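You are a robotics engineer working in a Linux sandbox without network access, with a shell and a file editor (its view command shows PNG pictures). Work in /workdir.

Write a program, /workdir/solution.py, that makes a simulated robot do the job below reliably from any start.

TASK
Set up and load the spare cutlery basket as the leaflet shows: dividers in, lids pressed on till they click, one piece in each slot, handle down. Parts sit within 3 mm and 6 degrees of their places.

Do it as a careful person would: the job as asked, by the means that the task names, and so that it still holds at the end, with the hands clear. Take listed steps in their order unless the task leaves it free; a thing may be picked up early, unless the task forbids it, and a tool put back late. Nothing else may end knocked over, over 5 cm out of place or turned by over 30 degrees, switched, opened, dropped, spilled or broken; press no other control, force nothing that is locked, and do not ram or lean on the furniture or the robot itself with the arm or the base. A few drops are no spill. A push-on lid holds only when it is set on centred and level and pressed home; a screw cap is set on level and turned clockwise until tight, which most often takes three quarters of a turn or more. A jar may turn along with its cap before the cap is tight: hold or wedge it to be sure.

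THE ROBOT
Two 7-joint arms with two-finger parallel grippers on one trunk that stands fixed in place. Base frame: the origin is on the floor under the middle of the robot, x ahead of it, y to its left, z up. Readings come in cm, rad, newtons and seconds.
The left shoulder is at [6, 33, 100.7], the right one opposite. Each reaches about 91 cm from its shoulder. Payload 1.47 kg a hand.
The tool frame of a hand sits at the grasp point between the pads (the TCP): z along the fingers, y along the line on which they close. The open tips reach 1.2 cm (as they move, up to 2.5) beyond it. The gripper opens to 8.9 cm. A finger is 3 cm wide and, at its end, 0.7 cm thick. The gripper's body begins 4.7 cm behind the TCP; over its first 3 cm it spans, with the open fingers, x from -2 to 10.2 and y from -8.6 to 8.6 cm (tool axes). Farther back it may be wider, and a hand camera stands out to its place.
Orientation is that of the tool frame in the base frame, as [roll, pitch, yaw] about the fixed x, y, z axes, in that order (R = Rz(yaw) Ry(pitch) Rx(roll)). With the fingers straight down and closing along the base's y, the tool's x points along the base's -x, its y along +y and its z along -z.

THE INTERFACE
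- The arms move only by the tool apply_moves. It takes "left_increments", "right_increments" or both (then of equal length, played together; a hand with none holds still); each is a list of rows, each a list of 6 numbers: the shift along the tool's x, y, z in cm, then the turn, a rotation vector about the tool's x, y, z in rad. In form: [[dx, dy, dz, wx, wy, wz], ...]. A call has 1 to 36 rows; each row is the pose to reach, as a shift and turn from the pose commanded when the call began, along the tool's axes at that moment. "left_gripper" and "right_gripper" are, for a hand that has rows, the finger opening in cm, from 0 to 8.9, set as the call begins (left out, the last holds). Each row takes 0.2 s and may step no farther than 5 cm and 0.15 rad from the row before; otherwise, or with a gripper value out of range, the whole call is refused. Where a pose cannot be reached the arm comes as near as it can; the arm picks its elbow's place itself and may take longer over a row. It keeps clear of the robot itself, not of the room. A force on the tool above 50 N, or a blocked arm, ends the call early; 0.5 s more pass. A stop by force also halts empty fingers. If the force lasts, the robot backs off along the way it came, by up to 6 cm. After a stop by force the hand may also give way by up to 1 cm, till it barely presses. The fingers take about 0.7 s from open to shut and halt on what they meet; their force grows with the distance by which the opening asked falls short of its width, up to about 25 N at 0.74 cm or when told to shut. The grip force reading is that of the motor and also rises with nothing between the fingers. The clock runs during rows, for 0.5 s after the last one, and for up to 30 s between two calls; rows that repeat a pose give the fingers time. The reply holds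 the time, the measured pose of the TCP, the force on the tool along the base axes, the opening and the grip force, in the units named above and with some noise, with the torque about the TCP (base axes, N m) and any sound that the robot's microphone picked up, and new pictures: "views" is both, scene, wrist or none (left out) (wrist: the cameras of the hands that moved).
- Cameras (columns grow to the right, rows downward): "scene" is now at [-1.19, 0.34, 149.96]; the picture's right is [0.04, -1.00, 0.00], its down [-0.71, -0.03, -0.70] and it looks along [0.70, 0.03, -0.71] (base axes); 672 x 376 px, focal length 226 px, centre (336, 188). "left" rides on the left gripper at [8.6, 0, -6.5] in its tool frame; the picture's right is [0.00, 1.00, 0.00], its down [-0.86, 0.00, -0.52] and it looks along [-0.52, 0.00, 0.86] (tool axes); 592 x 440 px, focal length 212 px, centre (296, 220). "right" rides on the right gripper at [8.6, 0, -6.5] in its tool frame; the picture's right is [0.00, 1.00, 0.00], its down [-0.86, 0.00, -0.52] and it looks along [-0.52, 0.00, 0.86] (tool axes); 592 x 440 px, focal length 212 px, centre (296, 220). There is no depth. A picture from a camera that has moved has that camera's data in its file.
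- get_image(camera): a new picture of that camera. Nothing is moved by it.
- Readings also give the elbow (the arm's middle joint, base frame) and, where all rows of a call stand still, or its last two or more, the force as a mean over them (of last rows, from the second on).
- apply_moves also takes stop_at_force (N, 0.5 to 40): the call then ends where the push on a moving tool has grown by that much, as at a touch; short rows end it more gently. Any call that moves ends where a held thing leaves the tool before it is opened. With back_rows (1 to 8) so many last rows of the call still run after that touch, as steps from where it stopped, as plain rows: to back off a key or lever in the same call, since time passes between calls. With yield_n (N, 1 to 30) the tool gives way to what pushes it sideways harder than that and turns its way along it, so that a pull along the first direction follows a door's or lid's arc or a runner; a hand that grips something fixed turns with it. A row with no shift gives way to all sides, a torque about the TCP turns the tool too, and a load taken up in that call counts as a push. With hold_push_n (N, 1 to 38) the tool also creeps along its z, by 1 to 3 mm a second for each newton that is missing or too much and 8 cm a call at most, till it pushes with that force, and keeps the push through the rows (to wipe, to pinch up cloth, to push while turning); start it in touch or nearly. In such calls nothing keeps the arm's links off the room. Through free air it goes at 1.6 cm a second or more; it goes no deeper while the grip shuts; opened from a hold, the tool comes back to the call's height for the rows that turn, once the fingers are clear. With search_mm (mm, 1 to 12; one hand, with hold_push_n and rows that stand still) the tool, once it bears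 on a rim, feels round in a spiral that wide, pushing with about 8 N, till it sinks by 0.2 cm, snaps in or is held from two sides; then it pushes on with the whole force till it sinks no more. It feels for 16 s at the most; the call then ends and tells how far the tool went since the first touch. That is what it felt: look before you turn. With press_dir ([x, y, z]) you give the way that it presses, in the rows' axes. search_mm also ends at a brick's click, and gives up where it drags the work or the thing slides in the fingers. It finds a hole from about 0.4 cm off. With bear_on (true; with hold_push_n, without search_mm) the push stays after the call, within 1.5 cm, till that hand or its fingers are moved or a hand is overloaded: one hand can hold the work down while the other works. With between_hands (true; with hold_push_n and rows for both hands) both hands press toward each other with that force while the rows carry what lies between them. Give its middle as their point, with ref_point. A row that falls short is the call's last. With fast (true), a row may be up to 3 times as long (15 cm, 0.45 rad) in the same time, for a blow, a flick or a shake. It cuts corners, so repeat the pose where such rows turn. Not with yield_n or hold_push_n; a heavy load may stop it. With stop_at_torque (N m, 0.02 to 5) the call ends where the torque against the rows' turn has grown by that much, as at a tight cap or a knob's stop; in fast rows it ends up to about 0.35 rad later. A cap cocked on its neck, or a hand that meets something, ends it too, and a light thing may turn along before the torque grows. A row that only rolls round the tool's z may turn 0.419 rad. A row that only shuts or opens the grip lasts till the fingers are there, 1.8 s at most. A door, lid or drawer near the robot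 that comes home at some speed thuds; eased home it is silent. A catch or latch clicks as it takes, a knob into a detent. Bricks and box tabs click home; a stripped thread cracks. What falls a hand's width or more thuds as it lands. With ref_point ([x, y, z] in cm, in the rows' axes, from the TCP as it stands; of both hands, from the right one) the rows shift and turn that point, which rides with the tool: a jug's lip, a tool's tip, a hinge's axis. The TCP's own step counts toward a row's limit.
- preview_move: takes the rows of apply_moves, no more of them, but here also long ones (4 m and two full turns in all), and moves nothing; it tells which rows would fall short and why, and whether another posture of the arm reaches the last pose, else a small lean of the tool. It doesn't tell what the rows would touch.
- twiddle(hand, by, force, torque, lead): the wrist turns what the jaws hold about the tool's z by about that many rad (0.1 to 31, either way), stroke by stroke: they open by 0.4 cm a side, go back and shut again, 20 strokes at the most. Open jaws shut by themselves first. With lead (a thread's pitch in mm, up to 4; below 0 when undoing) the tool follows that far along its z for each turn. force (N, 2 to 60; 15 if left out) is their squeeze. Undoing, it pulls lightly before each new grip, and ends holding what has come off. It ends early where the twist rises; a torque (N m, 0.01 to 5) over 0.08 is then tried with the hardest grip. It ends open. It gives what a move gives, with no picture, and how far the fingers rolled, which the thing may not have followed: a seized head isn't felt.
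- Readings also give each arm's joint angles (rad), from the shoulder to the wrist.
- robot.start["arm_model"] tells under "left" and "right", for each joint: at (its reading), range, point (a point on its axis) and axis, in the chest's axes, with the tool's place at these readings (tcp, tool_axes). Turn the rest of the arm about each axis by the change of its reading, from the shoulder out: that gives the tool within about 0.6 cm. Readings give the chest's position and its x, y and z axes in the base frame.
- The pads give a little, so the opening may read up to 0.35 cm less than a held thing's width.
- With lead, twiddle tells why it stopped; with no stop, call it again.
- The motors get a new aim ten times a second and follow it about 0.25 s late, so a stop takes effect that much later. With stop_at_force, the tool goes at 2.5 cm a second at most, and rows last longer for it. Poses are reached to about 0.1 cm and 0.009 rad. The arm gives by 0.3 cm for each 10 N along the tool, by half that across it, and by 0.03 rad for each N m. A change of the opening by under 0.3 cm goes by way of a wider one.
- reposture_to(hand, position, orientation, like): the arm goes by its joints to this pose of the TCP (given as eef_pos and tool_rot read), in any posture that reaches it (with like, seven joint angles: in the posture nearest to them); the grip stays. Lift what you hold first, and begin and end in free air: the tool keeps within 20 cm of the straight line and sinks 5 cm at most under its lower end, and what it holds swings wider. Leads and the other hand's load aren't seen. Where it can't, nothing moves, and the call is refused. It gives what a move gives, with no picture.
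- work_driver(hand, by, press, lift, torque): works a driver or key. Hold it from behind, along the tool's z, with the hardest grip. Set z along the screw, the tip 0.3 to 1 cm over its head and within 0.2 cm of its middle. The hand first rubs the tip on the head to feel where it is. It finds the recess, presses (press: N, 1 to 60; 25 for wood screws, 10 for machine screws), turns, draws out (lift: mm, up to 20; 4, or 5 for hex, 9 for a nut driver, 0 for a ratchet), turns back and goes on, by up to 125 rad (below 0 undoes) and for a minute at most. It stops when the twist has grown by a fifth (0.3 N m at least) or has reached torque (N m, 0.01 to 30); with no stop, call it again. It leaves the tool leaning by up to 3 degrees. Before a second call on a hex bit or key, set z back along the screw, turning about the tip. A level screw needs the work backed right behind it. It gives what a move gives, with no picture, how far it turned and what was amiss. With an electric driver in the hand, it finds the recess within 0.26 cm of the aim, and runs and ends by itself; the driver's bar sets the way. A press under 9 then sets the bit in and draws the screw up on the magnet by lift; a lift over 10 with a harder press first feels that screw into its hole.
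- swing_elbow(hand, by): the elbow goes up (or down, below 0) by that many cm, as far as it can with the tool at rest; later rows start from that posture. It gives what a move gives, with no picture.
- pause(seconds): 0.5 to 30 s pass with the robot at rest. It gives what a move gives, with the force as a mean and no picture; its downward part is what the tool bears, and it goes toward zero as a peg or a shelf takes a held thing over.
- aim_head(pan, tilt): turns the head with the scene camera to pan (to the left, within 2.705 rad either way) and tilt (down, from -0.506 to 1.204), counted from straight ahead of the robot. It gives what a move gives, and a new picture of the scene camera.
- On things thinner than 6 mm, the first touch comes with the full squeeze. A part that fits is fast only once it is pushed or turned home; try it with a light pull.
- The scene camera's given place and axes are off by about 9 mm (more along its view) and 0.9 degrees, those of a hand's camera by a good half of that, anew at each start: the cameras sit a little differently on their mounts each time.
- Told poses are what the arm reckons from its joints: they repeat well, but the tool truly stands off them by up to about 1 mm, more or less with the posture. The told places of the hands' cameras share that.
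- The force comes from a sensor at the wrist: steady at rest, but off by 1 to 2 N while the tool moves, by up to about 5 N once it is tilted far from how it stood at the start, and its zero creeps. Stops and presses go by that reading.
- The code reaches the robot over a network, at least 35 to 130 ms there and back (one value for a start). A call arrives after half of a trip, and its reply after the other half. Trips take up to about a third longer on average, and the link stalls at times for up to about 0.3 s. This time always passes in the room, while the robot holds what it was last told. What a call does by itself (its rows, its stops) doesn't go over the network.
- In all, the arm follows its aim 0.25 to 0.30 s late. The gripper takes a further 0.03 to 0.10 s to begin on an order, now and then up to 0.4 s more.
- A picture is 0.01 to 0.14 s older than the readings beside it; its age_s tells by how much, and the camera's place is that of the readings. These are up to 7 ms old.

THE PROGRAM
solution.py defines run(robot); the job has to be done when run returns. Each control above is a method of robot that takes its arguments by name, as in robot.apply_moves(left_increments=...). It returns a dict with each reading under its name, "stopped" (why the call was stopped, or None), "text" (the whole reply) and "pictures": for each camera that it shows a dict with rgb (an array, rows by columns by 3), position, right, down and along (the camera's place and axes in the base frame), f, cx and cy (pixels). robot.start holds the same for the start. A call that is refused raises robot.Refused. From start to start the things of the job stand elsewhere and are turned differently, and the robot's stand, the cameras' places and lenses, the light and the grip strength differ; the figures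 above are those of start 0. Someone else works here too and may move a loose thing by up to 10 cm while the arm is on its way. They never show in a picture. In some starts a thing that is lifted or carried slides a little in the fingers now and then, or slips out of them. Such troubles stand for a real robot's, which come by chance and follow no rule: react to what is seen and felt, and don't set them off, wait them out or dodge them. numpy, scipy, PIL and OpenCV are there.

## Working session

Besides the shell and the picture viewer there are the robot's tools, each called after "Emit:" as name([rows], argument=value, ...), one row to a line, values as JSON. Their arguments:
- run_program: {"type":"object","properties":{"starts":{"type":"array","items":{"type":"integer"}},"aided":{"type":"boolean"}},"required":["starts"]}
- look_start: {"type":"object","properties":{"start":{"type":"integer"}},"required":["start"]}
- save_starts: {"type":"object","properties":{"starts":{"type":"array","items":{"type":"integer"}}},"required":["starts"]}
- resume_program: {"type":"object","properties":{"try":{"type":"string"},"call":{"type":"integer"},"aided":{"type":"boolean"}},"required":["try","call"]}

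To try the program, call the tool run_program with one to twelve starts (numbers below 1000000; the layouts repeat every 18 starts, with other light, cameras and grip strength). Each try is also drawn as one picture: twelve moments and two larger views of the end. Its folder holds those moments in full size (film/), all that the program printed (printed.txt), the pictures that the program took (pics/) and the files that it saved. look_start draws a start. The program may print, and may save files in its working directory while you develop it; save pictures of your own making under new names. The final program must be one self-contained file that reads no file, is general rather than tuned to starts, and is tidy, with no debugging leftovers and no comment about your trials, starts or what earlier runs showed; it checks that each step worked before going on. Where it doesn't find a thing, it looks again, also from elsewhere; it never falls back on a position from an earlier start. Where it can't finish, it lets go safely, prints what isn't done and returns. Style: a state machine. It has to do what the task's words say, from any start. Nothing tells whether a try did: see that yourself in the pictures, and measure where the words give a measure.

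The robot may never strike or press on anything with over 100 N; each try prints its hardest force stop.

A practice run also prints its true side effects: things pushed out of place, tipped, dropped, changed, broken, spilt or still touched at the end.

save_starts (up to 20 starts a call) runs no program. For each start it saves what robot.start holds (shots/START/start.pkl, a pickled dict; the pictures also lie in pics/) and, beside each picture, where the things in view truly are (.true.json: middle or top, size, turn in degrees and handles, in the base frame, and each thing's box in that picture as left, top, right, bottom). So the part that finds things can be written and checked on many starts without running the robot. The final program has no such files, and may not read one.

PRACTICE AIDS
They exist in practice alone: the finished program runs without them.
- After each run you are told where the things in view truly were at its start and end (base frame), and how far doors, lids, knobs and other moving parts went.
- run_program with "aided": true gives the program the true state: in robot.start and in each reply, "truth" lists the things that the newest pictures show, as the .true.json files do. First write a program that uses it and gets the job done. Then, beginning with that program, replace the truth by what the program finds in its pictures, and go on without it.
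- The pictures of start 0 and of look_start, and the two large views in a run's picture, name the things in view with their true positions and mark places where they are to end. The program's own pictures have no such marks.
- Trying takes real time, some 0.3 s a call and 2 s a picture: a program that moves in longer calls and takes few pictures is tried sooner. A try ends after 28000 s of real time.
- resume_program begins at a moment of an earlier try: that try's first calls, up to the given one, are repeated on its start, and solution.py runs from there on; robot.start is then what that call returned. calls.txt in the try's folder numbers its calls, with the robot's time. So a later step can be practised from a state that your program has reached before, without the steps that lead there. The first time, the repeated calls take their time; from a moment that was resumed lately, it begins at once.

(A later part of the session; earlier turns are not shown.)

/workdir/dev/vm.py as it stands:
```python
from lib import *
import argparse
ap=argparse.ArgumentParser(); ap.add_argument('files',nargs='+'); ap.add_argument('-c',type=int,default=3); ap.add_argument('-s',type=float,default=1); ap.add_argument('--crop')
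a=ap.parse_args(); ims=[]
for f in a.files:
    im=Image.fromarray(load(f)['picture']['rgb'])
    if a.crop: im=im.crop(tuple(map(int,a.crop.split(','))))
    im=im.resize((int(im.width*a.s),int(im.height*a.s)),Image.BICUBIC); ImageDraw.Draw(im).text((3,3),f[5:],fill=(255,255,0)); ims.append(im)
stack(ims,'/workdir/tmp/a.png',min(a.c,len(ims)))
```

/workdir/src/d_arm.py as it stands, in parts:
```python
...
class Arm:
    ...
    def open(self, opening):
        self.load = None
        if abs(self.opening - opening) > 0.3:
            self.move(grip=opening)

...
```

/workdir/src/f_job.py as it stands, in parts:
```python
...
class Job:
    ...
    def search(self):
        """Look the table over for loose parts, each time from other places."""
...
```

View /workdir/runs/015_start20/film.png

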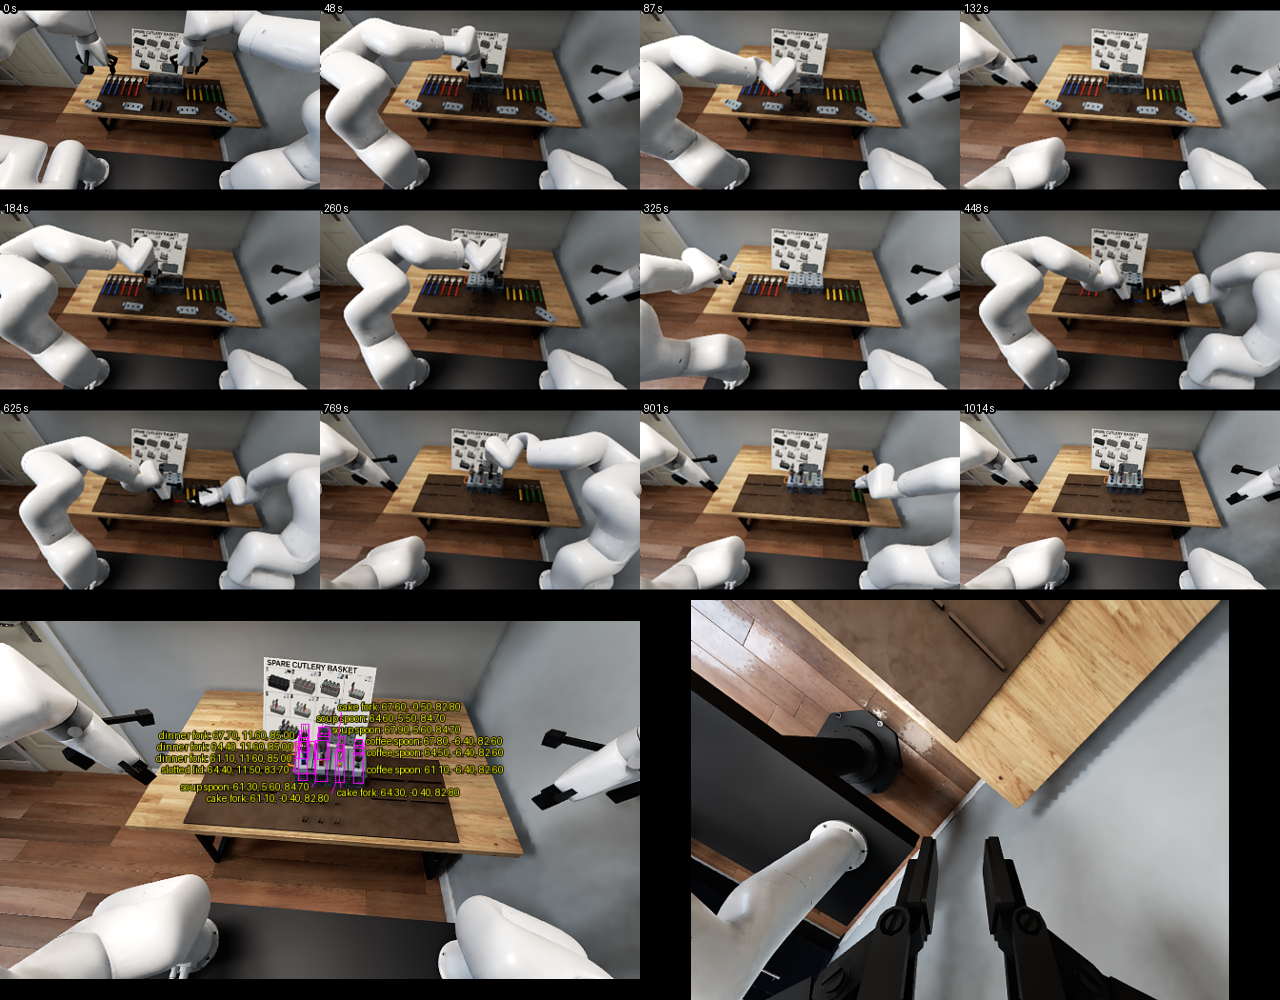

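```bash
cd /workdir; cat > dev/sum.py <<'EOF'
"""Troubles and retries of some runs."""
import sys,re,glob
for d in sorted(glob.glob(f'/workdir/runs/{sys.argv[1]}*')):
    L=open(d+'/printed.txt').read().split('\n'); print('#',d[14:]); state=''; looks=0; out=[]; t=0
    usual={'insert_divider':3,'set_lid':1,'insert_piece':3,'press_lid':2}
    for l in L+['== end']:
        m=re.match(r'  (\d+) t(\d+)',l)
        if m: t=m.group(2); c=m.group(1)
        if l.startswith('=='):
            n=state.split(' ')[0]
            if looks>usual.get(n,99): print('   retries',looks-usual[n],state)
            state=l[3:]; looks=0
        elif l.startswith('  look'): looks+=1
        elif l and not l.startswith((' ','real')): print(f'   [{state.split(" (")[0]}; call {c} t{t}]',l[:200])
        elif 'thud' in l or 'left the tool' in l: print('   ',state.split(' (')[0],re.sub(r' q \[[^]]*\]','',l)[:220])
EOF
python3 dev/sum.py 015
```

```text
# 015_start20
   [finish ; call 550 t1010] The basket is set up and loaded.
# 015_start21
   retries 1 set_lid lid 1 (call 85, cpu 24, real 304)
   [set_lid lid 2; call 108 t199] lid 2: the part slipped out of the fingers
    find_basket lid 2   109 t200 r rep  [38.78, 4.98, 89.7] F [0.1, 0.4, 0.3] w 0.0 stopped (right hand): the held thing left the tool; the commanded pose is now the measured one
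   [find_basket lid 2; call 109 t200] lid 2: the move ended early
   retries 1 set_lid lid 4 (call 170, cpu 37, real 626)
   [insert_piece cake fork 1; call 418 t777] cake fork 1: the handle does not go into its slot
   retries 2 insert_piece cake fork 1 (call 396, cpu 78, real 1413)
   [find_basket cake fork 1; call 440 t795] cake fork 1: the left arm fell short
   [find_basket cake fork 1; call 440 t795] cake fork 1: the left arm found no free way
# 015_start22
    insert_piece dinner fork 1   195 t343 l app 4 [62.73, 16.27, 93.23] F [-0.2, 0.3, 0.4] w 0.0 heard: thud
   [insert_piece dinner fork 1; call 195 t343] dinner fork 1: the part slipped out of the fingers
    find_basket dinner fork 1   196 t344 r app 1 [34.93, -44.24, 105.3] F [-0.1, 0.2, -0.3] w 0.0 stopped in row 1 (left hand): the held thing left the tool; the commanded pose is now the measured one
   [find_basket dinner fork 1; call 196 t344] dinner fork 1: the move ended early
   [insert_piece dinner fork 3; call 325 t596] dinner fork 3: the handle does not go into its slot
   retries 2 insert_piece dinner fork 3 (call 303, cpu 59, real 1062)
   [find_basket dinner fork 3; call 380 t643] dinner fork 3: the left arm found no free way
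   [find_basket dinner fork 3; call 404 t659] dinner fork 3: the left arm found no free way
# 015_start24
   retries 1 set_lid lid 3 (call 130, cpu 28, real 470)
    pick dinner fork 1   174 t311 l app 5 [51.15, 36.25, 83.98] F [-0.5, -0.7, 0.0] w 0.0 stopped in row 5 (left hand): the held thing left the tool; the commanded pose is now the measured one
   [pick dinner fork 1; call 174 t311] dinner fork 1: the part slipped out of the fingers
   [hand_over dinner fork 1; call 195 t352] dinner fork 1: the left arm found no free way
   [hand_over dinner fork 1; call 203 t376] dinner fork 1: the dinner fork does not sit in the fingers as it should
```

```bash
cd /workdir; S='s/ q \[[^]]*\]//; s/the force on the tool changed by as much as was asked.*got/TOUCH/'; echo "=== 21"; awk '/== pick lid 2/{on=1} /== press_lid lid 2/{exit} on' runs/015_start21/printed.txt | sed -E "$S" | cut -c1-170 | grep -v "loose [dcs][ioa]"; echo; awk '/== pick cake fork 1/{on=1} /== recover cake/{if(on)exit} on' runs/015_start21/printed.txt | sed -E "$S" | cut -c1-190
```

```text
=== 21
== pick lid 2 (call 100, cpu 26, real 356)
  101 t187 r app 1 [60.23, -3.61, 91.49] F [0.1, 0.2, 0.1] w 4.4
  102 t189 r rep  [38.69, 5.03, 87.57] F [0.2, 0.3, 0.2] w 4.4
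  look v0103_pick_r.pkl
     fit lid share 0.85 moved [-0.06  0.01  0.07] [-0.13 -0.45 -2.14] at [44.91  9.05 74.87] [-0.12 -0.45 33.86]
     fit lid share 0.86 moved [ 0.14 -0.13 -0.09] [-0.14 -0.72  0.2 ] at [44.89  9.04 74.92] [-0.14 -0.72 33.84]
  104 t192 r app 4 [38.74, 4.96, 81.54] F [0.0, 0.0, 0.4] w 4.4
  105 t194 r app 9 [38.82, 4.9, 78.53] F [-0.1, 0.2, 0.4] w 4.4
  106 t195 r app 1 [38.8, 4.93, 78.53] F [0.0, 0.2, 0.2] w 2.81
  107 t197 r app 6 [38.73, 4.96, 84.57] F [-0.1, 0.2, -0.2] w 2.81
== set_lid lid 2 (call 107, cpu 26, real 375)
  108 t199 r app 3 [38.72, 5.02, 89.6] F [-0.2, -0.2, 0.2] w 0.0
lid 2: the part slipped out of the fingers
== recover lid 2 (call 108, cpu 27, real 378)
== find_basket lid 2 (call 108, cpu 27, real 378)
  109 t200 r rep  [38.78, 4.98, 89.7] F [0.1, 0.4, 0.3] w 0.0 stopped (right hand): the held thing left the tool; the commanded pose is now the measured one
lid 2: the move ended early
== recover lid 2 (call 109, cpu 27, real 380)
== find_basket lid 2 (call 109, cpu 27, real 380)
  110 t202 r rep  [46.37, -12.49, 104.74] F [0.0, 0.2, 0.2] w 0.0
  look v0111_find_basket_r.pkl
     fit Assembly share 0.86 moved [ 0.26 -0.   -0.06] [-0.06 -0.17 -0.68] at [ 64.35 -12.58  74.74] [-0.06 -0.17 -0.68]
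     fit Assembly share 0.31 moved [ 1.69 -0.25 -1.66] [-1.42  0.34 -0.4 ] at [ 64.68 -51.98  73.14] [ -1.42   0.33 -88.41]
     fit Assembly share 0.86 moved [ 0.01 -0.   -0.07] [-0.07 -0.18 -0.12] at [ 64.36 -12.58  74.73] [-0.07 -0.18 -0.7 ]
== calibrate lid 2 (call 111, cpu 29, real 387)
== search lid 2 (call 111, cpu 29, real 387)
  112 t206 r rep  [39.11, -45.47, 96.83] F [-0.2, 0.2, 0.3] w 0.0
  look v0113_search_r.pkl
  114 t210 r rep  [39.2, -12.44, 96.85] F [-0.3, 0.1, 0.1] w 0.0
  look v0115_search_r.pkl
  116 t214 r rep  [34.98, -44.24, 105.27] F [0.2, 0.0, 0.1] w 0.0
  117 t216 l rep  [39.24, 20.4, 96.77] F [-0.6, -0.9, 0.4] w 0.0
  look v0118_search_l.pkl
     loose lid [41.26  6.48 74.94 -0.75  1.58 24.48]
     loose lid [ 45.55 -28.03  74.82  -0.31  -0.64  91.96]
     loose lid [ 44.95 -40.93  74.89   0.37  -0.04   7.3 ]
== choose lid 2 (call 118, cpu 32, real 421)
     plan right [41.26  6.48 74.94 -0.75  1.58 24.48] (0, 0, False)
== pick lid 2 (call 118, cpu 32, real 421)
  119 t219 r app 1 [35.0, -44.21, 105.26] F [0.0, 0.1, 0.1] w 4.35
  120 t221 l rep  [34.92, 44.35, 105.29] F [-0.1, -0.4, 0.1] w 0.0
  121 t225 r rep  [34.65, 3.44, 87.57] F [0.2, 0.0, 0.1] w 4.35
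  look v0122_pick_r.pkl
     fit lid share 0.92 moved [-0.01  0.03  0.05] [-0.53 -0.46  1.13] at [41.49  6.51 74.85] [-0.53 -0.45 25.14]
     fit lid share 0.92 moved [ 0.23 -0.07 -0.08] [-0.48 -0.42  0.65] at [41.49  6.51 74.87] [-0.49 -0.42 25.13]
  123 t227 r app 4 [34.74, 3.34, 81.43] F [-0.3, 0.0, 0.2] w 4.35
  124 t229 r app 9 [34.83, 3.35, 78.44] F [-0.1, -0.1, 0.4] w 4.35
  125 t230 r app 1 [34.83, 3.37, 78.46] F [-0.2, -0.1, 0.3] w 2.81
  126 t232 r app 5 [34.84, 3.42, 84.46] F [0.1, 0.1, -0.2] w 2.81
== set_lid lid 2 (call 126, cpu 33, real 458)
  127 t234 r app 3 [34.87, 3.39, 89.43] F [0.0, 0.2, -0.3] w 2.81
  128 t236 r rep  [56.97, -9.34, 94.83] F [-0.1, 0.1, -0.2] w 2.81
  129 t238 r app 4 [57.1, -9.51, 89.77] F [0.0, 0.1, -0.1] w 2.81
  look v0130_set_lid_r.pkl
     T slotted lid [64.4, -3.5, 83.7] -90.0 0 [82.6, 84.8]
     fit lid share 0.75 moved [ 0.06 -0.03 -0.16] [-0.23 -0.65  0.39] at [64.52 -9.53 86.1 ] [ 0.12 -0.65 -0.  ]
     fit Assembly share 0.85 moved [-0.06  0.01 -0.  ] [-0.07 -0.    0.03] at [ 64.27 -12.57  74.8 ] [-0.07 -0.   -0.66]
  131 t240 r app 4 [56.95, -9.44, 87.75] F [-0.1, 0.1, -0.2] w 2.81
  132 t244 r app 17 [56.93, -9.43, 86.41] F [-0.9, -0.1, 3.1] w 2.81
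  133 t245 r app 1 [56.94, -9.46, 86.16] F [0.1, -0.1, 0.2] w 4.4
  134 t246 r app 4 [56.92, -9.43, 93.44] F [-0.1, 0.0, 0.0] w 4.4

== pick cake fork 1 (call 377, cpu 75, real 1362)
  378 t699 l rep  [34.89, 44.29, 105.29] F [-1.4, -0.1, 0.9] w 4.59
  379 t702 r rep  [56.15, -28.78, 87.13] F [-0.1, 0.0, 0.4] w 2.75
  look v0380_pick_r.pkl
     T cake fork [61.1, -28.8, 76.2] -90.0 90 [75.8, 76.7]
     T cake fork [61.1, -33.2, 76.2] -90.0 90 [75.8, 76.7]
     T cake fork [61.1, -37.6, 76.2] -90.0 90 [75.8, 76.7]
     fit cake fork share 1.00 moved [-0.09  0.02 -0.04] [ 0.02  0.88 -0.53] at [ 55.44 -28.84  76.11] [  0.02   0.88 179.87]
     fit cake fork share 0.96 moved [ 0.58 -0.06 -0.03] [ 0.09  0.28 -1.81] at [ 55.43 -33.31  76.16] [   0.08    0.28 -179.65]
     fit cake fork share 0.99 moved [-0.06 -0.   -0.05] [-0.2   0.79  0.36] at [ 55.4  -37.71  76.12] [  -0.2     0.79 -179.56]
  381 t704 r app 4 [56.06, -28.92, 81.02] F [-0.4, 0.0, 0.4] w 2.75
  382 t706 r app 9 [56.09, -28.85, 78.02] F [-0.3, 0.4, 0.2] w 2.75
  383 t707 r app 1 [56.09, -28.85, 78.02] F [-0.2, 0.1, 0.3] w 1.4
  384 t709 r app 6 [56.06, -28.83, 84.03] F [-0.3, 0.1, -0.3] w 1.4
== hand_over cake fork 1 (call 384, cpu 75, real 1379)
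  385 t714 r app 9 [46.03, -28.82, 99.99] F [-0.2, 0.2, -0.2] w 1.4
  386 t717 r rep  [42.98, -4.88, 93.75] F [0.0, -0.3, 0.0] w 1.4
  387 t719 r app 6 [47.94, -4.98, 83.68] F [-0.2, -0.1, 0.1] w 1.4
  388 t720 l app 1 [34.95, 44.28, 105.32] F [-1.2, -0.2, 1.1] w 3.13
  389 t722 l rep  [48.02, 11.32, 85.92] F [-1.7, -0.2, 1.0] w 3.13
  look v0390_hand_over_r.pkl
     T cake fork [48.0, 0.0, 82.0] 0.0 90 [81.5, 82.4]
     HELD cake fork truth - model [0.08 0.04 0.22] truth 0.0 90 model [ 0.28 -0.08 90.05]
     fit cake fork share 0.80 moved [-0.1  -0.03  0.13] [-0.   -0.49 -0.04] at [47.95 -0.13 81.94] [ 0.28 -0.57 90.01]
  look v0391_hand_over_l.pkl
     T cake fork [48.0, 0.0, 82.0] 0.0 90 [81.5, 82.4]
     HELD cake fork truth - model [0.05 0.13 0.06] truth 0.0 90 model [ 0.28 -0.57 90.01]
     fit Head share 0.95 moved [0.16 0.14 0.  ] [ 0.01 -2.   -0.07] at [47.81 -7.55 81.76] [ 0.29 -2.56 89.93]
  392 t723 l app 2 [47.81, 9.73, 85.49] F [-1.3, -0.4, 0.7] w 3.13
  393 t726 l app 9 [47.84, 7.13, 83.08] F [-1.5, -0.1, 1.2] w 3.13
  394 t727 l app 1 [47.86, 7.15, 83.09] F [-0.7, 0.0, 1.0] w 1.89
  395 t728 r app 1 [47.97, -4.95, 83.76] F [0.0, 0.0, 0.2] w 2.81
  396 t730 r app 4 [48.03, -5.45, 90.68] F [-0.2, 0.0, 0.1] w 2.81
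== insert_piece cake fork 1 (call 396, cpu 78, real 1413)
  397 t732 r rep  [34.89, -44.27, 105.26] F [-0.4, 0.1, 0.1] w 2.81
  398 t734 l app 4 [47.9, 7.2, 93.08] F [-1.5, -0.1, 0.4] w 1.89
  399 t737 l rep  [49.42, -18.22, 106.23] F [-1.0, -0.3, 0.7] w 1.89
  400 t738 l app 4 [49.42, -18.05, 101.13] F [-0.9, -0.2, 0.5] w 1.89
  look v0401_insert_piece_l.pkl
     T cake fork [51.9, -16.7, 94.4] -87.0 15 [86.9, 102.0]
     HELD cake fork truth - model [ 0.16  0.07 -0.04] truth -87.0 15 model [ 144.35  -72.73 -143.04]
     fit cake fork share 0.58 moved [ 0.   -0.02  0.01] [0.05 0.86 0.03] at [ 51.65 -16.79  94.42] [ 142.8   -73.44 -141.36]
     fit Assembly share 0.77 moved [0.01 0.03 0.03] [-0.05 -0.13  0.41] at [ 64.12 -12.57  74.83] [-0.05 -0.13  0.48]
  402 t741 l app 9 [63.52, -17.73, 99.18] F [-1.2, -0.6, 0.6] w 1.84
  look v0403_insert_piece_l.pkl
     T cake fork [66.1, -16.4, 92.5] -94.0 16 [84.9, 100.1]
     HELD cake fork truth - model [ 0.24  0.1  -0.  ] truth -94.0 16 model [ 145.76  -72.85 -144.03]
     fit cake fork share 0.77 moved [-0.    0.01 -0.  ] [-0.1   0.24 -0.12] at [ 65.84 -16.48  92.5 ] [ 144.9   -72.98 -143.24]
     fit lid share 0.80 moved [ 0.1 -0.1  0. ] [ 0.    0.   -0.25] at [ 64.21 -15.63  82.7 ] [0.   0.   0.22]
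  404 t745 l app 16 [63.61, -17.87, 97.5] F [-1.2, -0.4, 2.0] w 1.84 stopped in row 13 (left hand): TOUCH
  405 t748 l app 14 [65.84, -16.32, 98.2] F [-1.8, 0.2, 2.2] w 1.84 stopped in row 10 (left hand): TOUCH
  406 t751 l app 7 [63.59, -17.92, 99.22] F [-0.9, -0.4, 0.4] w 1.84
  look v0407_insert_piece_l.pkl
     T cake fork [66.4, -16.5, 92.6] -95.0 19 [85.1, 100.1]
     HELD cake fork truth - model [0.45 0.17 0.08] truth -95.0 19 model [ 144.75  -72.93 -143.4 ]
     fit cake fork share 0.75 moved [-0.    0.02 -0.01] [-0.09 -2.09 -1.09] at [ 66.17 -16.54  92.59] [ 145.57  -70.59 -144.36]
     fit lid share 0.64 moved [ 0.06 -0.09 -0.  ] [ 0.    0.   -0.25] at [ 64.18 -15.62  82.7 ] [0.   0.   0.23]
  408 t754 l app 16 [63.49, -17.91, 97.46] F [-1.0, -0.7, 2.2] w 1.84 stopped in row 13 (left hand): TOUCH
  409 t757 l app 13 [65.6, -16.54, 98.14] F [-1.3, 0.2, 1.8] w 1.84 stopped in row 9 (left hand): TOUCH
  410 t759 l app 7 [63.67, -17.88, 99.16] F [-1.3, -0.4, 0.7] w 1.84
  look v0411_insert_piece_l.pkl
     T cake fork [66.5, -16.5, 92.5] -96.0 19 [85.0, 100.0]
     HELD cake fork truth - model [0.56 0.12 0.02] truth -96.0 19 model [ 144.88  -72.76 -143.41]
     fit cake fork share 0.67 moved [-0.    0.   -0.01] [-0.09 -1.78 -0.62] at [ 66.13 -16.56  92.54] [ 146.29  -70.94 -144.99]
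     fit lid share 0.71 moved [ 0.   -0.11  0.  ] [-0.   -0.   -0.21] at [ 64.11 -15.64  82.7 ] [-0.   -0.    0.27]
  412 t762 l app 16 [63.3, -17.9, 97.74] F [-1.0, -0.5, 1.8] w 1.84 stopped in row 11 (left hand): TOUCH
  413 t766 l app 13 [66.22, -15.85, 98.38] F [-1.0, -0.4, 2.1] w 1.84 stopped in row 11 (left hand): TOUCH
  414 t768 l app 7 [63.31, -17.97, 99.43] F [-1.7, 0.2, 0.7] w 1.84
  look v0415_insert_piece_l.pkl
     T cake fork [65.8, -16.7, 92.7] -97.0 17 [85.1, 100.2]
     HELD cake fork truth - model [0.03 0.   0.18] truth -97.0 17 model [ 144.9   -73.15 -143.3 ]
     fit cake fork share 0.86 moved [-0.   -0.02 -0.  ] [ 0.01 -0.32 -0.05] at [ 65.81 -16.71  92.52] [ 145.37  -72.86 -143.77]
     fit lid share 0.70 moved [ 0.02 -0.08  0.  ] [ 0.   -0.   -0.33] at [ 64.13 -15.61  82.7 ] [ 0.   -0.    0.15]
  416 t772 l app 16 [63.61, -17.91, 97.51] F [-1.2, -0.5, 1.5] w 1.84 stopped in row 15 (left hand): TOUCH
  417 t775 l app 13 [65.7, -16.39, 98.22] F [-0.8, 0.2, 0.9] w 1.84 stopped in row 9 (left hand): TOUCH
  418 t777 l app 7 [63.51, -17.83, 99.18] F [-1.1, -0.2, 0.5] w 1.81
cake fork 1: the handle does not go into its slot
```

```bash
cd /workdir; export OMP_NUM_THREADS=1; S='s/ q \[[^]]*\]//; s/the force on the tool changed by as much as was asked.*got/TOUCH/'; awk '/== insert_piece dinner fork 3/{on=1} /== recover dinner/{if(on)exit} on' runs/015_start22/printed.txt | sed -E "$S" | cut -c1-170 | grep -v " T "; python3 - <<'EOF'
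import re,glob,ast
import numpy as np
for d in sorted(glob.glob('runs/015*')):
    L=open(d+'/printed.txt').read().split('\n'); st=''
    for i,l in enumerate(L):
        if l.startswith('=='): st=l[3:].split(' (')[0]
        if st.startswith('insert_piece') and 'fit lid' in l:
            prev=[x for x in L[:i] if re.match(r'  \d+ t',x)][-1]
            g=lambda x:(np.array(ast.literal_eval(re.search(r'(\[[^]]*\]) F',x).group(1))),ast.literal_eval(re.search(r'F (\[[^]]*\])',x).group(1)))
            p0,f0=g(prev); p1,f1=g(L[i+1]); p2,f2=g(L[i+2])
            print(d[9:],st[13:],prev.split()[2],'depth %.2f'%(p0[2]-1.5-p1[2]),'dF',np.round(np.array(f1)-f0,1),'stop' if 'stopped' in L[i+1] else 'free','| dF',np.round(np.array(f2)-f0,1),'STOP' if 'stopped' in L[i+2] else 'ok')
EOF
python3 dev/vm.py runs/015_start21/v04{03,07,11,15}* --crop 236,10,356,130 -s 4 -c 4
```

```text
== insert_piece dinner fork 3 (call 303, cpu 59, real 1062)
  304 t544 r rep  [34.94, -44.26, 105.32] F [-0.2, 0.2, 0.2] w 2.8
  305 t547 l app 4 [62.87, 15.9, 92.39] F [-0.1, 0.4, 0.1] w 2.48
  306 t549 l rep  [63.87, -1.59, 115.03] F [1.1, 0.8, -2.0] w 2.48
  307 t551 l app 6 [63.9, -1.59, 104.96] F [1.3, 1.2, -1.8] w 2.48
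  look v0308_insert_piece_l.pkl
     HELD dinner fork truth - model [ 0.38 -0.1   0.81] truth -88.0 17 model [ 144.94  -72.5  -143.69]
     fit dinner fork share 0.88 moved [-0.   -0.04 -0.04] [ 0.17 -3.86 -0.02] at [67.16 -0.04 96.72] [ 150.96  -69.21 -149.89]
     fit Assembly share 0.72 moved [ 0.07 -0.16  0.18] [-0.1  -0.11 -0.23] at [79.44 -7.52 74.98] [-0.1  -0.11 -0.25]
  309 t553 l app 6 [71.61, -1.33, 103.11] F [1.3, 1.2, -2.1] w 2.48
  look v0310_insert_piece_l.pkl
     HELD dinner fork truth - model [-0.11 -0.06  0.64] truth -88.0 14 model [ 145.86  -72.7  -144.95]
     fit dinner fork share 0.77 moved [-0.  0. -0.] [-0.    0.12 -0.02] at [74.29  0.16 94.66] [ 145.6   -72.79 -144.68]
     fit lid share 0.74 moved [0.  0.1 0. ] [ 0.   -0.   -0.09] at [79.55  1.58 82.7 ] [ 0.   -0.   -0.34]
  311 t557 l app 16 [71.57, -1.3, 100.96] F [0.9, 1.4, 1.4] w 2.48
  312 t562 l app 14 [75.62, 1.43, 101.51] F [1.4, 1.5, 0.1] w 2.48 stopped in row 13 (left hand): TOUCH
  313 t564 l app 8 [71.53, -1.35, 102.95] F [1.1, 1.1, -2.1] w 2.48
  look v0314_insert_piece_l.pkl
     HELD dinner fork truth - model [-0.13 -0.06  0.72] truth -88.0 14 model [ 143.91  -73.19 -143.15]
     fit dinner fork share 0.82 moved [-0.  0. -0.] [-0.08  0.01 -0.31] at [74.13  0.2  94.48] [ 143.01  -73.01 -142.29]
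     fit lid share 0.72 moved [0.02 0.09 0.  ] [ 0.   -0.   -0.11] at [79.57  1.57 82.7 ] [ 0.   -0.   -0.36]
  315 t568 l app 16 [71.54, -1.36, 100.92] F [0.7, 1.0, 0.5] w 2.48
  316 t572 l app 13 [75.53, 1.38, 101.5] F [1.3, 1.6, 0.5] w 2.48 stopped in row 12 (left hand): TOUCH
  317 t574 l app 8 [71.48, -1.32, 102.97] F [1.1, 1.1, -1.8] w 2.48
  look v0318_insert_piece_l.pkl
     HELD dinner fork truth - model [-0.07 -0.01  0.7 ] truth -88.0 14 model [ 143.74  -73.15 -142.66]
     fit dinner fork share 0.81 moved [-0.   -0.01 -0.01] [ 0.02 -0.53 -0.78] at [74.14  0.31 94.53] [ 142.78  -72.26 -141.63]
     fit lid share 0.74 moved [0.03 0.08 0.  ] [ 0.   -0.   -0.07] at [79.59  1.56 82.7 ] [ 0.   -0.   -0.33]
  319 t578 l app 16 [71.22, -1.32, 100.95] F [0.7, 1.3, 0.8] w 2.48
  320 t583 l app 12 [75.57, 1.32, 101.52] F [1.6, 1.0, 0.9] w 2.48 stopped in row 11 (left hand): TOUCH
  321 t585 l app 8 [71.57, -1.3, 103.01] F [1.5, 0.7, -2.0] w 2.48
  look v0322_insert_piece_l.pkl
     HELD dinner fork truth - model [-0.21 -0.05  0.67] truth -89.0 12 model [ 145.43  -73.1  -144.36]
     fit dinner fork share 0.79 moved [-0.  0.  0.] [-0.01  1.06 -0.12] at [74.07  0.17 94.5 ] [ 142.99  -73.88 -141.82]
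     fit lid share 0.68 moved [0.03 0.08 0.  ] [ 0.   -0.   -0.12] at [79.58  1.56 82.7 ] [ 0.   -0.   -0.38]
  323 t589 l app 16 [71.83, -1.25, 100.92] F [1.5, 1.2, -0.2] w 2.48 stopped in row 16 (left hand): TOUCH
  324 t594 l app 13 [75.94, 1.5, 101.45] F [1.4, 0.7, -0.5] w 2.48 stopped in row 12 (left hand): TOUCH
  325 t596 l app 8 [71.89, -1.16, 102.72] F [1.4, 1.3, -2.3] w 2.48
dinner fork 3: the handle does not go into its slot
start20 dinner fork 1 r depth 0.10 dF [0.4 0.2 1. ] stop | dF [-0.8 -0.7  0.1] ok
start20 dinner fork 2 r depth -0.06 dF [ 0.3 -0.1  1. ] stop | dF [-0.9 -1.7  0.3] ok
start20 dinner fork 3 r depth -0.05 dF [-0.2  0.2  1.2] stop | dF [-0.8 -0.7  0.2] ok
start20 soup spoon 1 r depth 0.05 dF [ 0.  -0.1  1.5] stop | dF [-0.8 -1.   0.4] ok
start20 soup spoon 2 r depth 0.10 dF [0.  0.2 1. ] stop | dF [-0.8 -0.5  0. ] ok
start20 soup spoon 3 r depth 0.14 dF [0.2 0.4 0.7] stop | dF [-1.  -0.6  0.2] ok
start20 cake fork 1 r depth 0.09 dF [-0.3 -0.8  1.1] stop | dF [-0.6 -1.9  0.4] ok
start20 cake fork 2 r depth -0.05 dF [-0.1  0.1  0.7] stop | dF [-0.4 -1.2  0.2] ok
start20 cake fork 3 l depth 0.12 dF [ 0.3 -0.2  0.9] stop | dF [-1.1 -0.5  0.2] ok
start20 coffee spoon 1 l depth -0.01 dF [0.1 0.  0.7] stop | dF [-0.1  0.  -0.6] ok
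start20 coffee spoon 2 l depth 0.18 dF [-0.2 -0.1  0.7] stop | dF [-0.5 -0.5  0.3] ok
start20 coffee spoon 3 l depth 0.14 dF [ 0.1 -0.3  1.3] stop | dF [-0.4 -0.6  0.2] ok
start21 dinner fork 1 r depth 0.08 dF [0.  0.  0.4] stop | dF [-0.2 -0.8  0.1] ok
start21 dinner fork 2 r depth 0.06 dF [-0.2 -0.2  0.8] stop | dF [-0.5 -0.7  0.2] ok
start21 dinner fork 3 r depth 0.04 dF [-0.1 -0.1  1. ] stop | dF [-0.9 -1.1  0.6] ok
start21 soup spoon 1 l depth 0.12 dF [-0.1  0.   1. ] stop | dF [-0.5  0.1 -0.4] ok
start21 soup spoon 2 l depth 0.19 dF [0.1 0.1 0.6] stop | dF [-0.4  0.   0. ] ok
start21 soup spoon 3 l depth 0.14 dF [-0.1  0.2  0.4] stop | dF [-0.6  0.2 -0.2] ok
start21 cake fork 1 l depth 0.18 dF [0.  0.2 1.4] stop | dF [-0.6  0.8  1.6] STOP
start21 cake fork 1 l depth 0.26 dF [-0.1 -0.3  1.8] stop | dF [-0.4  0.6  1.4] STOP
start21 cake fork 1 l depth -0.08 dF [ 0.3 -0.1  1.1] stop | dF [0.3 0.  1.4] STOP
start21 cake fork 1 l depth 0.42 dF [ 0.5 -0.7  0.8] stop | dF [0.9 0.  0.2] STOP
start22 dinner fork 1 l depth -0.27 dF [ 0.2 -0.4  1.6] stop | dF [ 0.  -1.   0.6] ok
start22 dinner fork 2 r depth -0.06 dF [ 0.2 -0.1  1.3] stop | dF [-0.1 -0.8  0.7] ok
start22 dinner fork 3 l depth 0.65 dF [-0.4  0.2  3.5] free | dF [0.1 0.3 2.2] STOP
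start22 dinner fork 3 l depth 0.53 dF [-0.4 -0.1  2.6] free | dF [0.2 0.5 2.6] STOP
start22 dinner fork 3 l depth 0.52 dF [-0.4  0.2  2.6] free | dF [ 0.5 -0.1  2.7] STOP
start22 dinner fork 3 l depth 0.59 dF [0.  0.5 1.8] stop | dF [-0.1  0.   1.5] STOP
```

View /workdir/tmp/a.png

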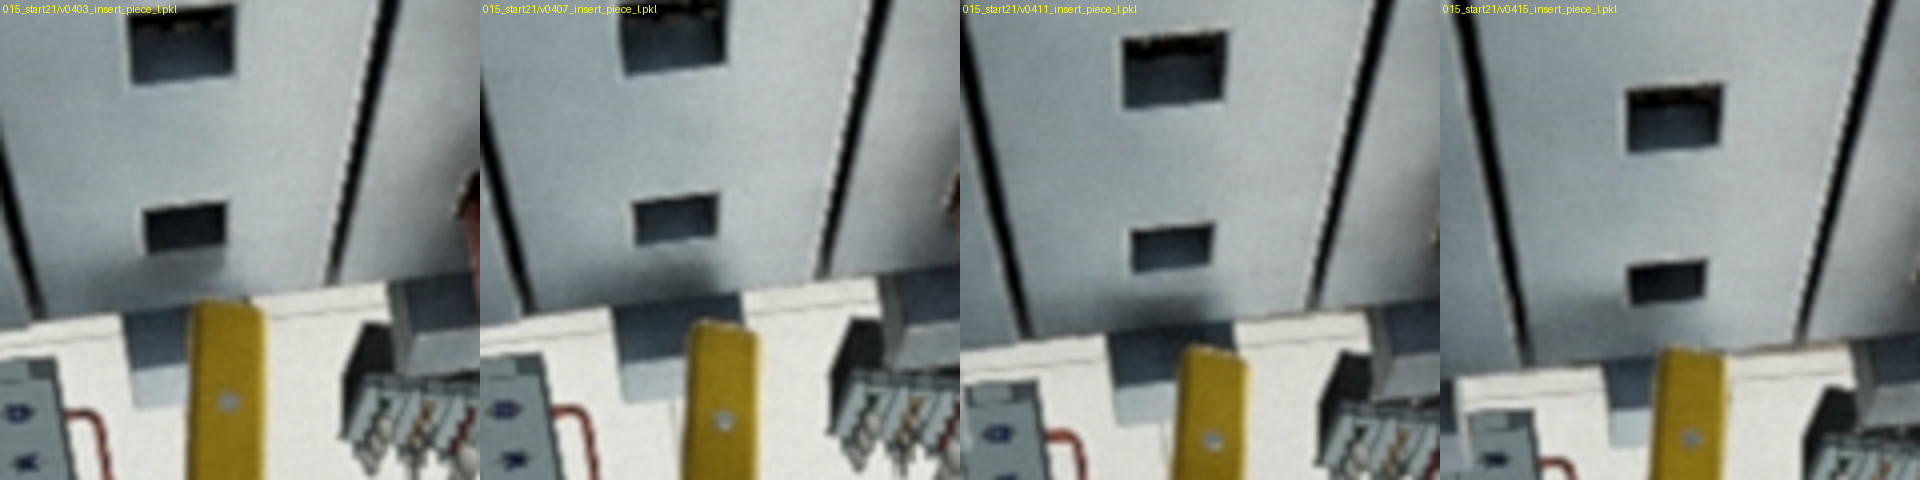

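```bash
cd /workdir; python3 - <<'EOF'
import re,glob,ast
for d in sorted(glob.glob('runs/015*')):
    L=open(d+'/printed.txt').read().split('\n'); st=''; row=[]; last=None
    print(d)
    for i,l in enumerate(L+['== end']):
        if l.startswith('=='):
            if row: print('  ',st,'|',' | '.join(row))
            st=l[3:].split(' (')[0]; row=[]; first=True
        m=re.match(r'     HELD .* truth - model (\[.*?\]) truth (\S+) (\S+)',l)
        if m and st.startswith(('insert_p','hand_over')) and len(row)<2: row.append(re.sub(r'\s+',' ',m.group(1))+' y'+m.group(2)+' t'+m.group(3))
        m=re.match(r'     fit (lid|divider) share (\S+) moved (\[.*?\]) (\[.*?\])',l)
        if m and st.startswith(('set_lid','insert_div')) and first: row.append(re.sub(r'\s+',' ',m.group(2)+m.group(3)+m.group(4))); first=False
EOF
```

```text
runs/015_start20
   insert_divider divider 1 | 0.58[-0.09 -0.01 -0.04][ 0. -0.02 0.29]
   insert_divider divider 2 | 0.73[-0.09 -0.04 -0.02][0. 0.01 0.32]
   insert_divider divider 3 | 0.81[-0.03 0.02 -0.15][-0. -0.12 0.28]
   set_lid lid 1 | 0.76[ 0.05 -0.06 0.08][-0.09 0.47 -0.33]
   set_lid lid 2 | 0.70[ 0.02 -0.04 -0.06][ 0.14 0.28 -0.01]
   set_lid lid 3 | 0.72[-0.19 -0.09 -0.07][-0.05 -0.12 0.2 ]
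   set_lid lid 4 | 0.75[-0.01 -0.04 -0.12][0.13 0.17 0.61]
   hand_over dinner fork 1 | [ 0.03 0.07 -0.1 ] y-180.0 t91 | [ 0.04 0.14 -0.13] y-180.0 t91
   insert_piece dinner fork 1 | [ 0.27 0.02 -0.12] y-88.0 t16 | [ 0.18 0.01 -0.06] y-88.0 t16
   hand_over dinner fork 2 | [ 0.09 0.05 -0.11] y-180.0 t90 | [ 0.06 0.16 -0.11] y-180.0 t90
   insert_piece dinner fork 2 | [ 0.33 -0.04 -0.04] y-88.0 t15 | [ 0.3 -0.03 -0.07] y-88.0 t15
   hand_over dinner fork 3 | [ 0.05 0.05 -0.18] y-180.0 t90 | [ 0.06 0.18 -0.06] y-180.0 t90
   insert_piece dinner fork 3 | [ 0.28 0.08 -0.13] y-88.0 t15 | [ 0.32 -0.02 -0.09] y-88.0 t16
   hand_over soup spoon 1 | [ 0.02 -0.03 -0.32] y-180.0 t90 | [ 0.01 0.15 -0.23] y-180.0 t90
   insert_piece soup spoon 1 | [ 0.26 0.09 -0.03] y-87.0 t16 | [ 0.18 -0.08 -0.16] y-88.0 t17
   hand_over soup spoon 2 | [ 0.03 0.08 -0.17] y180.0 t90 | [ 0.04 0.18 -0.23] y180.0 t90
   insert_piece soup spoon 2 | [ 0.26 0.06 -0.05] y-88.0 t17 | [ 0.24 0.03 -0.03] y-88.0 t17
   hand_over soup spoon 3 | [ 0.09 0.04 -0.68] y180.0 t92 | [ 0.09 0.09 -0.5 ] y180.0 t92
   insert_piece soup spoon 3 | [0.39 0.01 0.06] y-88.0 t17 | [ 0.26 0.03 -0.06] y-87.0 t16
   hand_over cake fork 1 | [ 0.03 -0.19 -0.06] y-180.0 t93 | [ 0.05 0.03 -0.22] y-180.0 t93
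   insert_piece cake fork 1 | [ 0.28 0.04 -0.09] y-88.0 t14 | [ 0.34 -0.01 -0.09] y-87.0 t15
   hand_over cake fork 2 | [ 0.02 -0.13 0.19] y-180.0 t90 | [0.06 0.06 0.01] y-180.0 t90
   insert_piece cake fork 2 | [ 0.3 -0.04 -0.08] y-88.0 t15 | [ 0.34 -0.04 -0.1 ] y-87.0 t15
   hand_over cake fork 3 | [-0.02 0.02 0.19] y0.0 t90 | [-0.07 0.04 0.14] y0.0 t90
   insert_piece cake fork 3 | [ 0.08 0.06 -0.11] y-90.0 t16 | [ 0.15 0.12 -0.03] y-90.0 t17
   hand_over coffee spoon 1 | [0.04 0.08 0.13] y0.0 t90 | [-0.1 0.1 0.15] y0.0 t90
   insert_piece coffee spoon 1 | [ 0.09 0.06 -0.03] y-88.0 t16 | [0.25 0.19 0.01] y-88.0 t16
   hand_over coffee spoon 2 | [ 0.02 -0.01 -0.13] y0.0 t92 | [-0.05 0.08 -0.09] y0.0 t92
   insert_piece coffee spoon 2 | [0.1 0.05 0.06] y-87.0 t16 | [ 0.24 0.2 -0.03] y-88.0 t16
   hand_over coffee spoon 3 | [-0.02 0.1 0.04] y0.0 t90 | [-0.12 0.09 0.12] y0.0 t90
   insert_piece coffee spoon 3 | [ 0.09 0.11 -0.1 ] y-88.0 t15 | [ 0.2 0.24 -0.02] y-88.0 t17
runs/015_start21
   insert_divider divider 1 | 0.73[-0.07 0.02 -0.18][-0. -0.14 0.17]
   insert_divider divider 2 | 0.79[-0.07 0.02 -0.06][-0. -0.04 0.05]
   insert_divider divider 3 | 0.94[-0.08 -0.05 -0.06][ 0. -0.02 -0.23]
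   set_lid lid 1 | 0.77[ 0.11 0. -0.13][ 0.01 2.92 -0.08]
   set_lid lid 2 | 0.75[ 0.06 -0.03 -0.16][-0.23 -0.65 0.39]
   set_lid lid 3 | 0.81[-0.13 -0.01 -0.15][-0.01 -0.07 0.22]
   set_lid lid 4 | 0.75[ 0.02 -0.05 -0.06][0.06 2.91 0.14]
   hand_over dinner fork 1 | [ 0.01 0. -0.3 ] y-180.0 t90 | [ 0.13 0.06 -0.1 ] y-180.0 t90
   insert_piece dinner fork 1 | [ 0.27 0.04 -0.15] y-89.0 t16 | [ 0.12 0.12 -0.16] y-88.0 t16
   hand_over dinner fork 2 | [ 0.03 -0.03 -0.32] y180.0 t90 | [ 0.2 0.07 -0.19] y180.0 t90
   insert_piece dinner fork 2 | [ 0.23 -0.02 -0.05] y-88.0 t17 | [ 0.17 0.07 -0.01] y-88.0 t17
   hand_over dinner fork 3 | [ 0.06 -0.06 -0.22] y180.0 t90 | [ 0.19 0.02 -0.12] y180.0 t90
   insert_piece dinner fork 3 | [ 0.23 0.1 -0.06] y-92.0 t16 | [ 0.11 0.12 -0.08] y-92.0 t16
   hand_over soup spoon 1 | [ 0.06 -0.02 -0.31] y0.0 t90 | [ 0.01 0.19 -0.38] y0.0 t90
   insert_piece soup spoon 1 | [0.38 0.04 0.02] y-88.0 t18 | [ 0.35 0.1 -0.06] y-88.0 t17
   hand_over soup spoon 2 | [ 0.06 -0.09 -0.3 ] y0.0 t90 | [ 0.04 0.09 -0.3 ] y0.0 t90
   insert_piece soup spoon 2 | [ 0.38 0.09 -0.05] y-88.0 t17 | [0.31 0.12 0.02] y-87.0 t17
   hand_over soup spoon 3 | [-0.05 0.06 -0.73] y0.0 t97 | [-0.33 0.78 -0.5 ] y0.0 t97
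   insert_piece soup spoon 3 | [ 0.09 -0.06 -0.07] y-88.0 t15 | [ 0.28 0.12 -0.04] y-87.0 t17
   hand_over cake fork 1 | [0.08 0.04 0.22] y0.0 t90 | [0.05 0.13 0.06] y0.0 t90
   insert_piece cake fork 1 | [ 0.16 0.07 -0.04] y-87.0 t15 | [ 0.24 0.1 -0. ] y-94.0 t16
runs/015_start22
   insert_divider divider 1 | 0.67[ 0.28 0.1 -0.02][-0. 0.01 0.23]
   insert_divider divider 2 | 0.71[-0.04 0.07 0.03][-0. 0.02 0.15]
   insert_divider divider 3 | 0.69[-0.07 0.05 -0.03][-0. 0.02 0.2 ]
   set_lid lid 1 | 0.75[ 0.23 -0.09 -0.02][-0.11 0.71 0.21]
   set_lid lid 2 | 0.78[-0.01 0.01 -0.1 ][ 0. -0.41 -0.04]
   set_lid lid 3 | 0.78[-0.09 0. -0.17][ 0.3 -0.51 -0.02]
   set_lid lid 4 | 0.71[ 0.03 0.02 -0.14][ 0.12 2. -0. ]
   hand_over dinner fork 1 | [-0.04 0.01 -0.06] y1.0 t90 | [-0.04 0. -0.01] y1.0 t90
   hand_over dinner fork 1 | [-0. -0.02 -0.2 ] y0.0 t90 | [-0.05 -0.07 -0.11] y0.0 t90
   insert_piece dinner fork 1 | [ 0.26 0.09 -0.33] y-88.0 t16 | [ 0.32 0.05 -0.3 ] y-88.0 t15
   hand_over dinner fork 2 | [ 0.13 0.11 -0.13] y-180.0 t90 | [ 0.1 0.12 -0.22] y-180.0 t90
   insert_piece dinner fork 2 | [ 0.41 -0.02 -0.17] y-89.0 t16 | [ 0.37 0.05 -0.18] y-89.0 t16
   hand_over dinner fork 3 | [-0.04 0.57 -0.76] y0.0 t90 | [-0.19 1.05 -0.64] y0.0 t90
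   insert_piece dinner fork 3 | [ 0.38 -0.1 0.81] y-88.0 t17 | [-0.11 -0.06 0.64] y-88.0 t14
runs/015_start24
   insert_divider divider 1 | 0.59[-0.1 0.02 0. ][-0. -0. 0.06]
   insert_divider divider 2 | 0.58[-0.07 0.03 -0.01][-0. 0. 0.03]
   insert_divider divider 3 | 0.76[ 0.02 0.01 -0.01][-0. 0.01 0.19]
   set_lid lid 1 | 0.80[-0.11 -0.06 -0.11][0.02 0.12 0.12]
   set_lid lid 2 | 0.68[-0.17 -0.01 -0.14][-0.29 -0.74 -0.13]
   set_lid lid 3 | 0.87[ 0.12 0.2 -0.13][ 0.08 4.03 -0.03]
   set_lid lid 4 | 0.86[-0.08 -0.05 -0.18][-0.06 -0.36 0.08]
```

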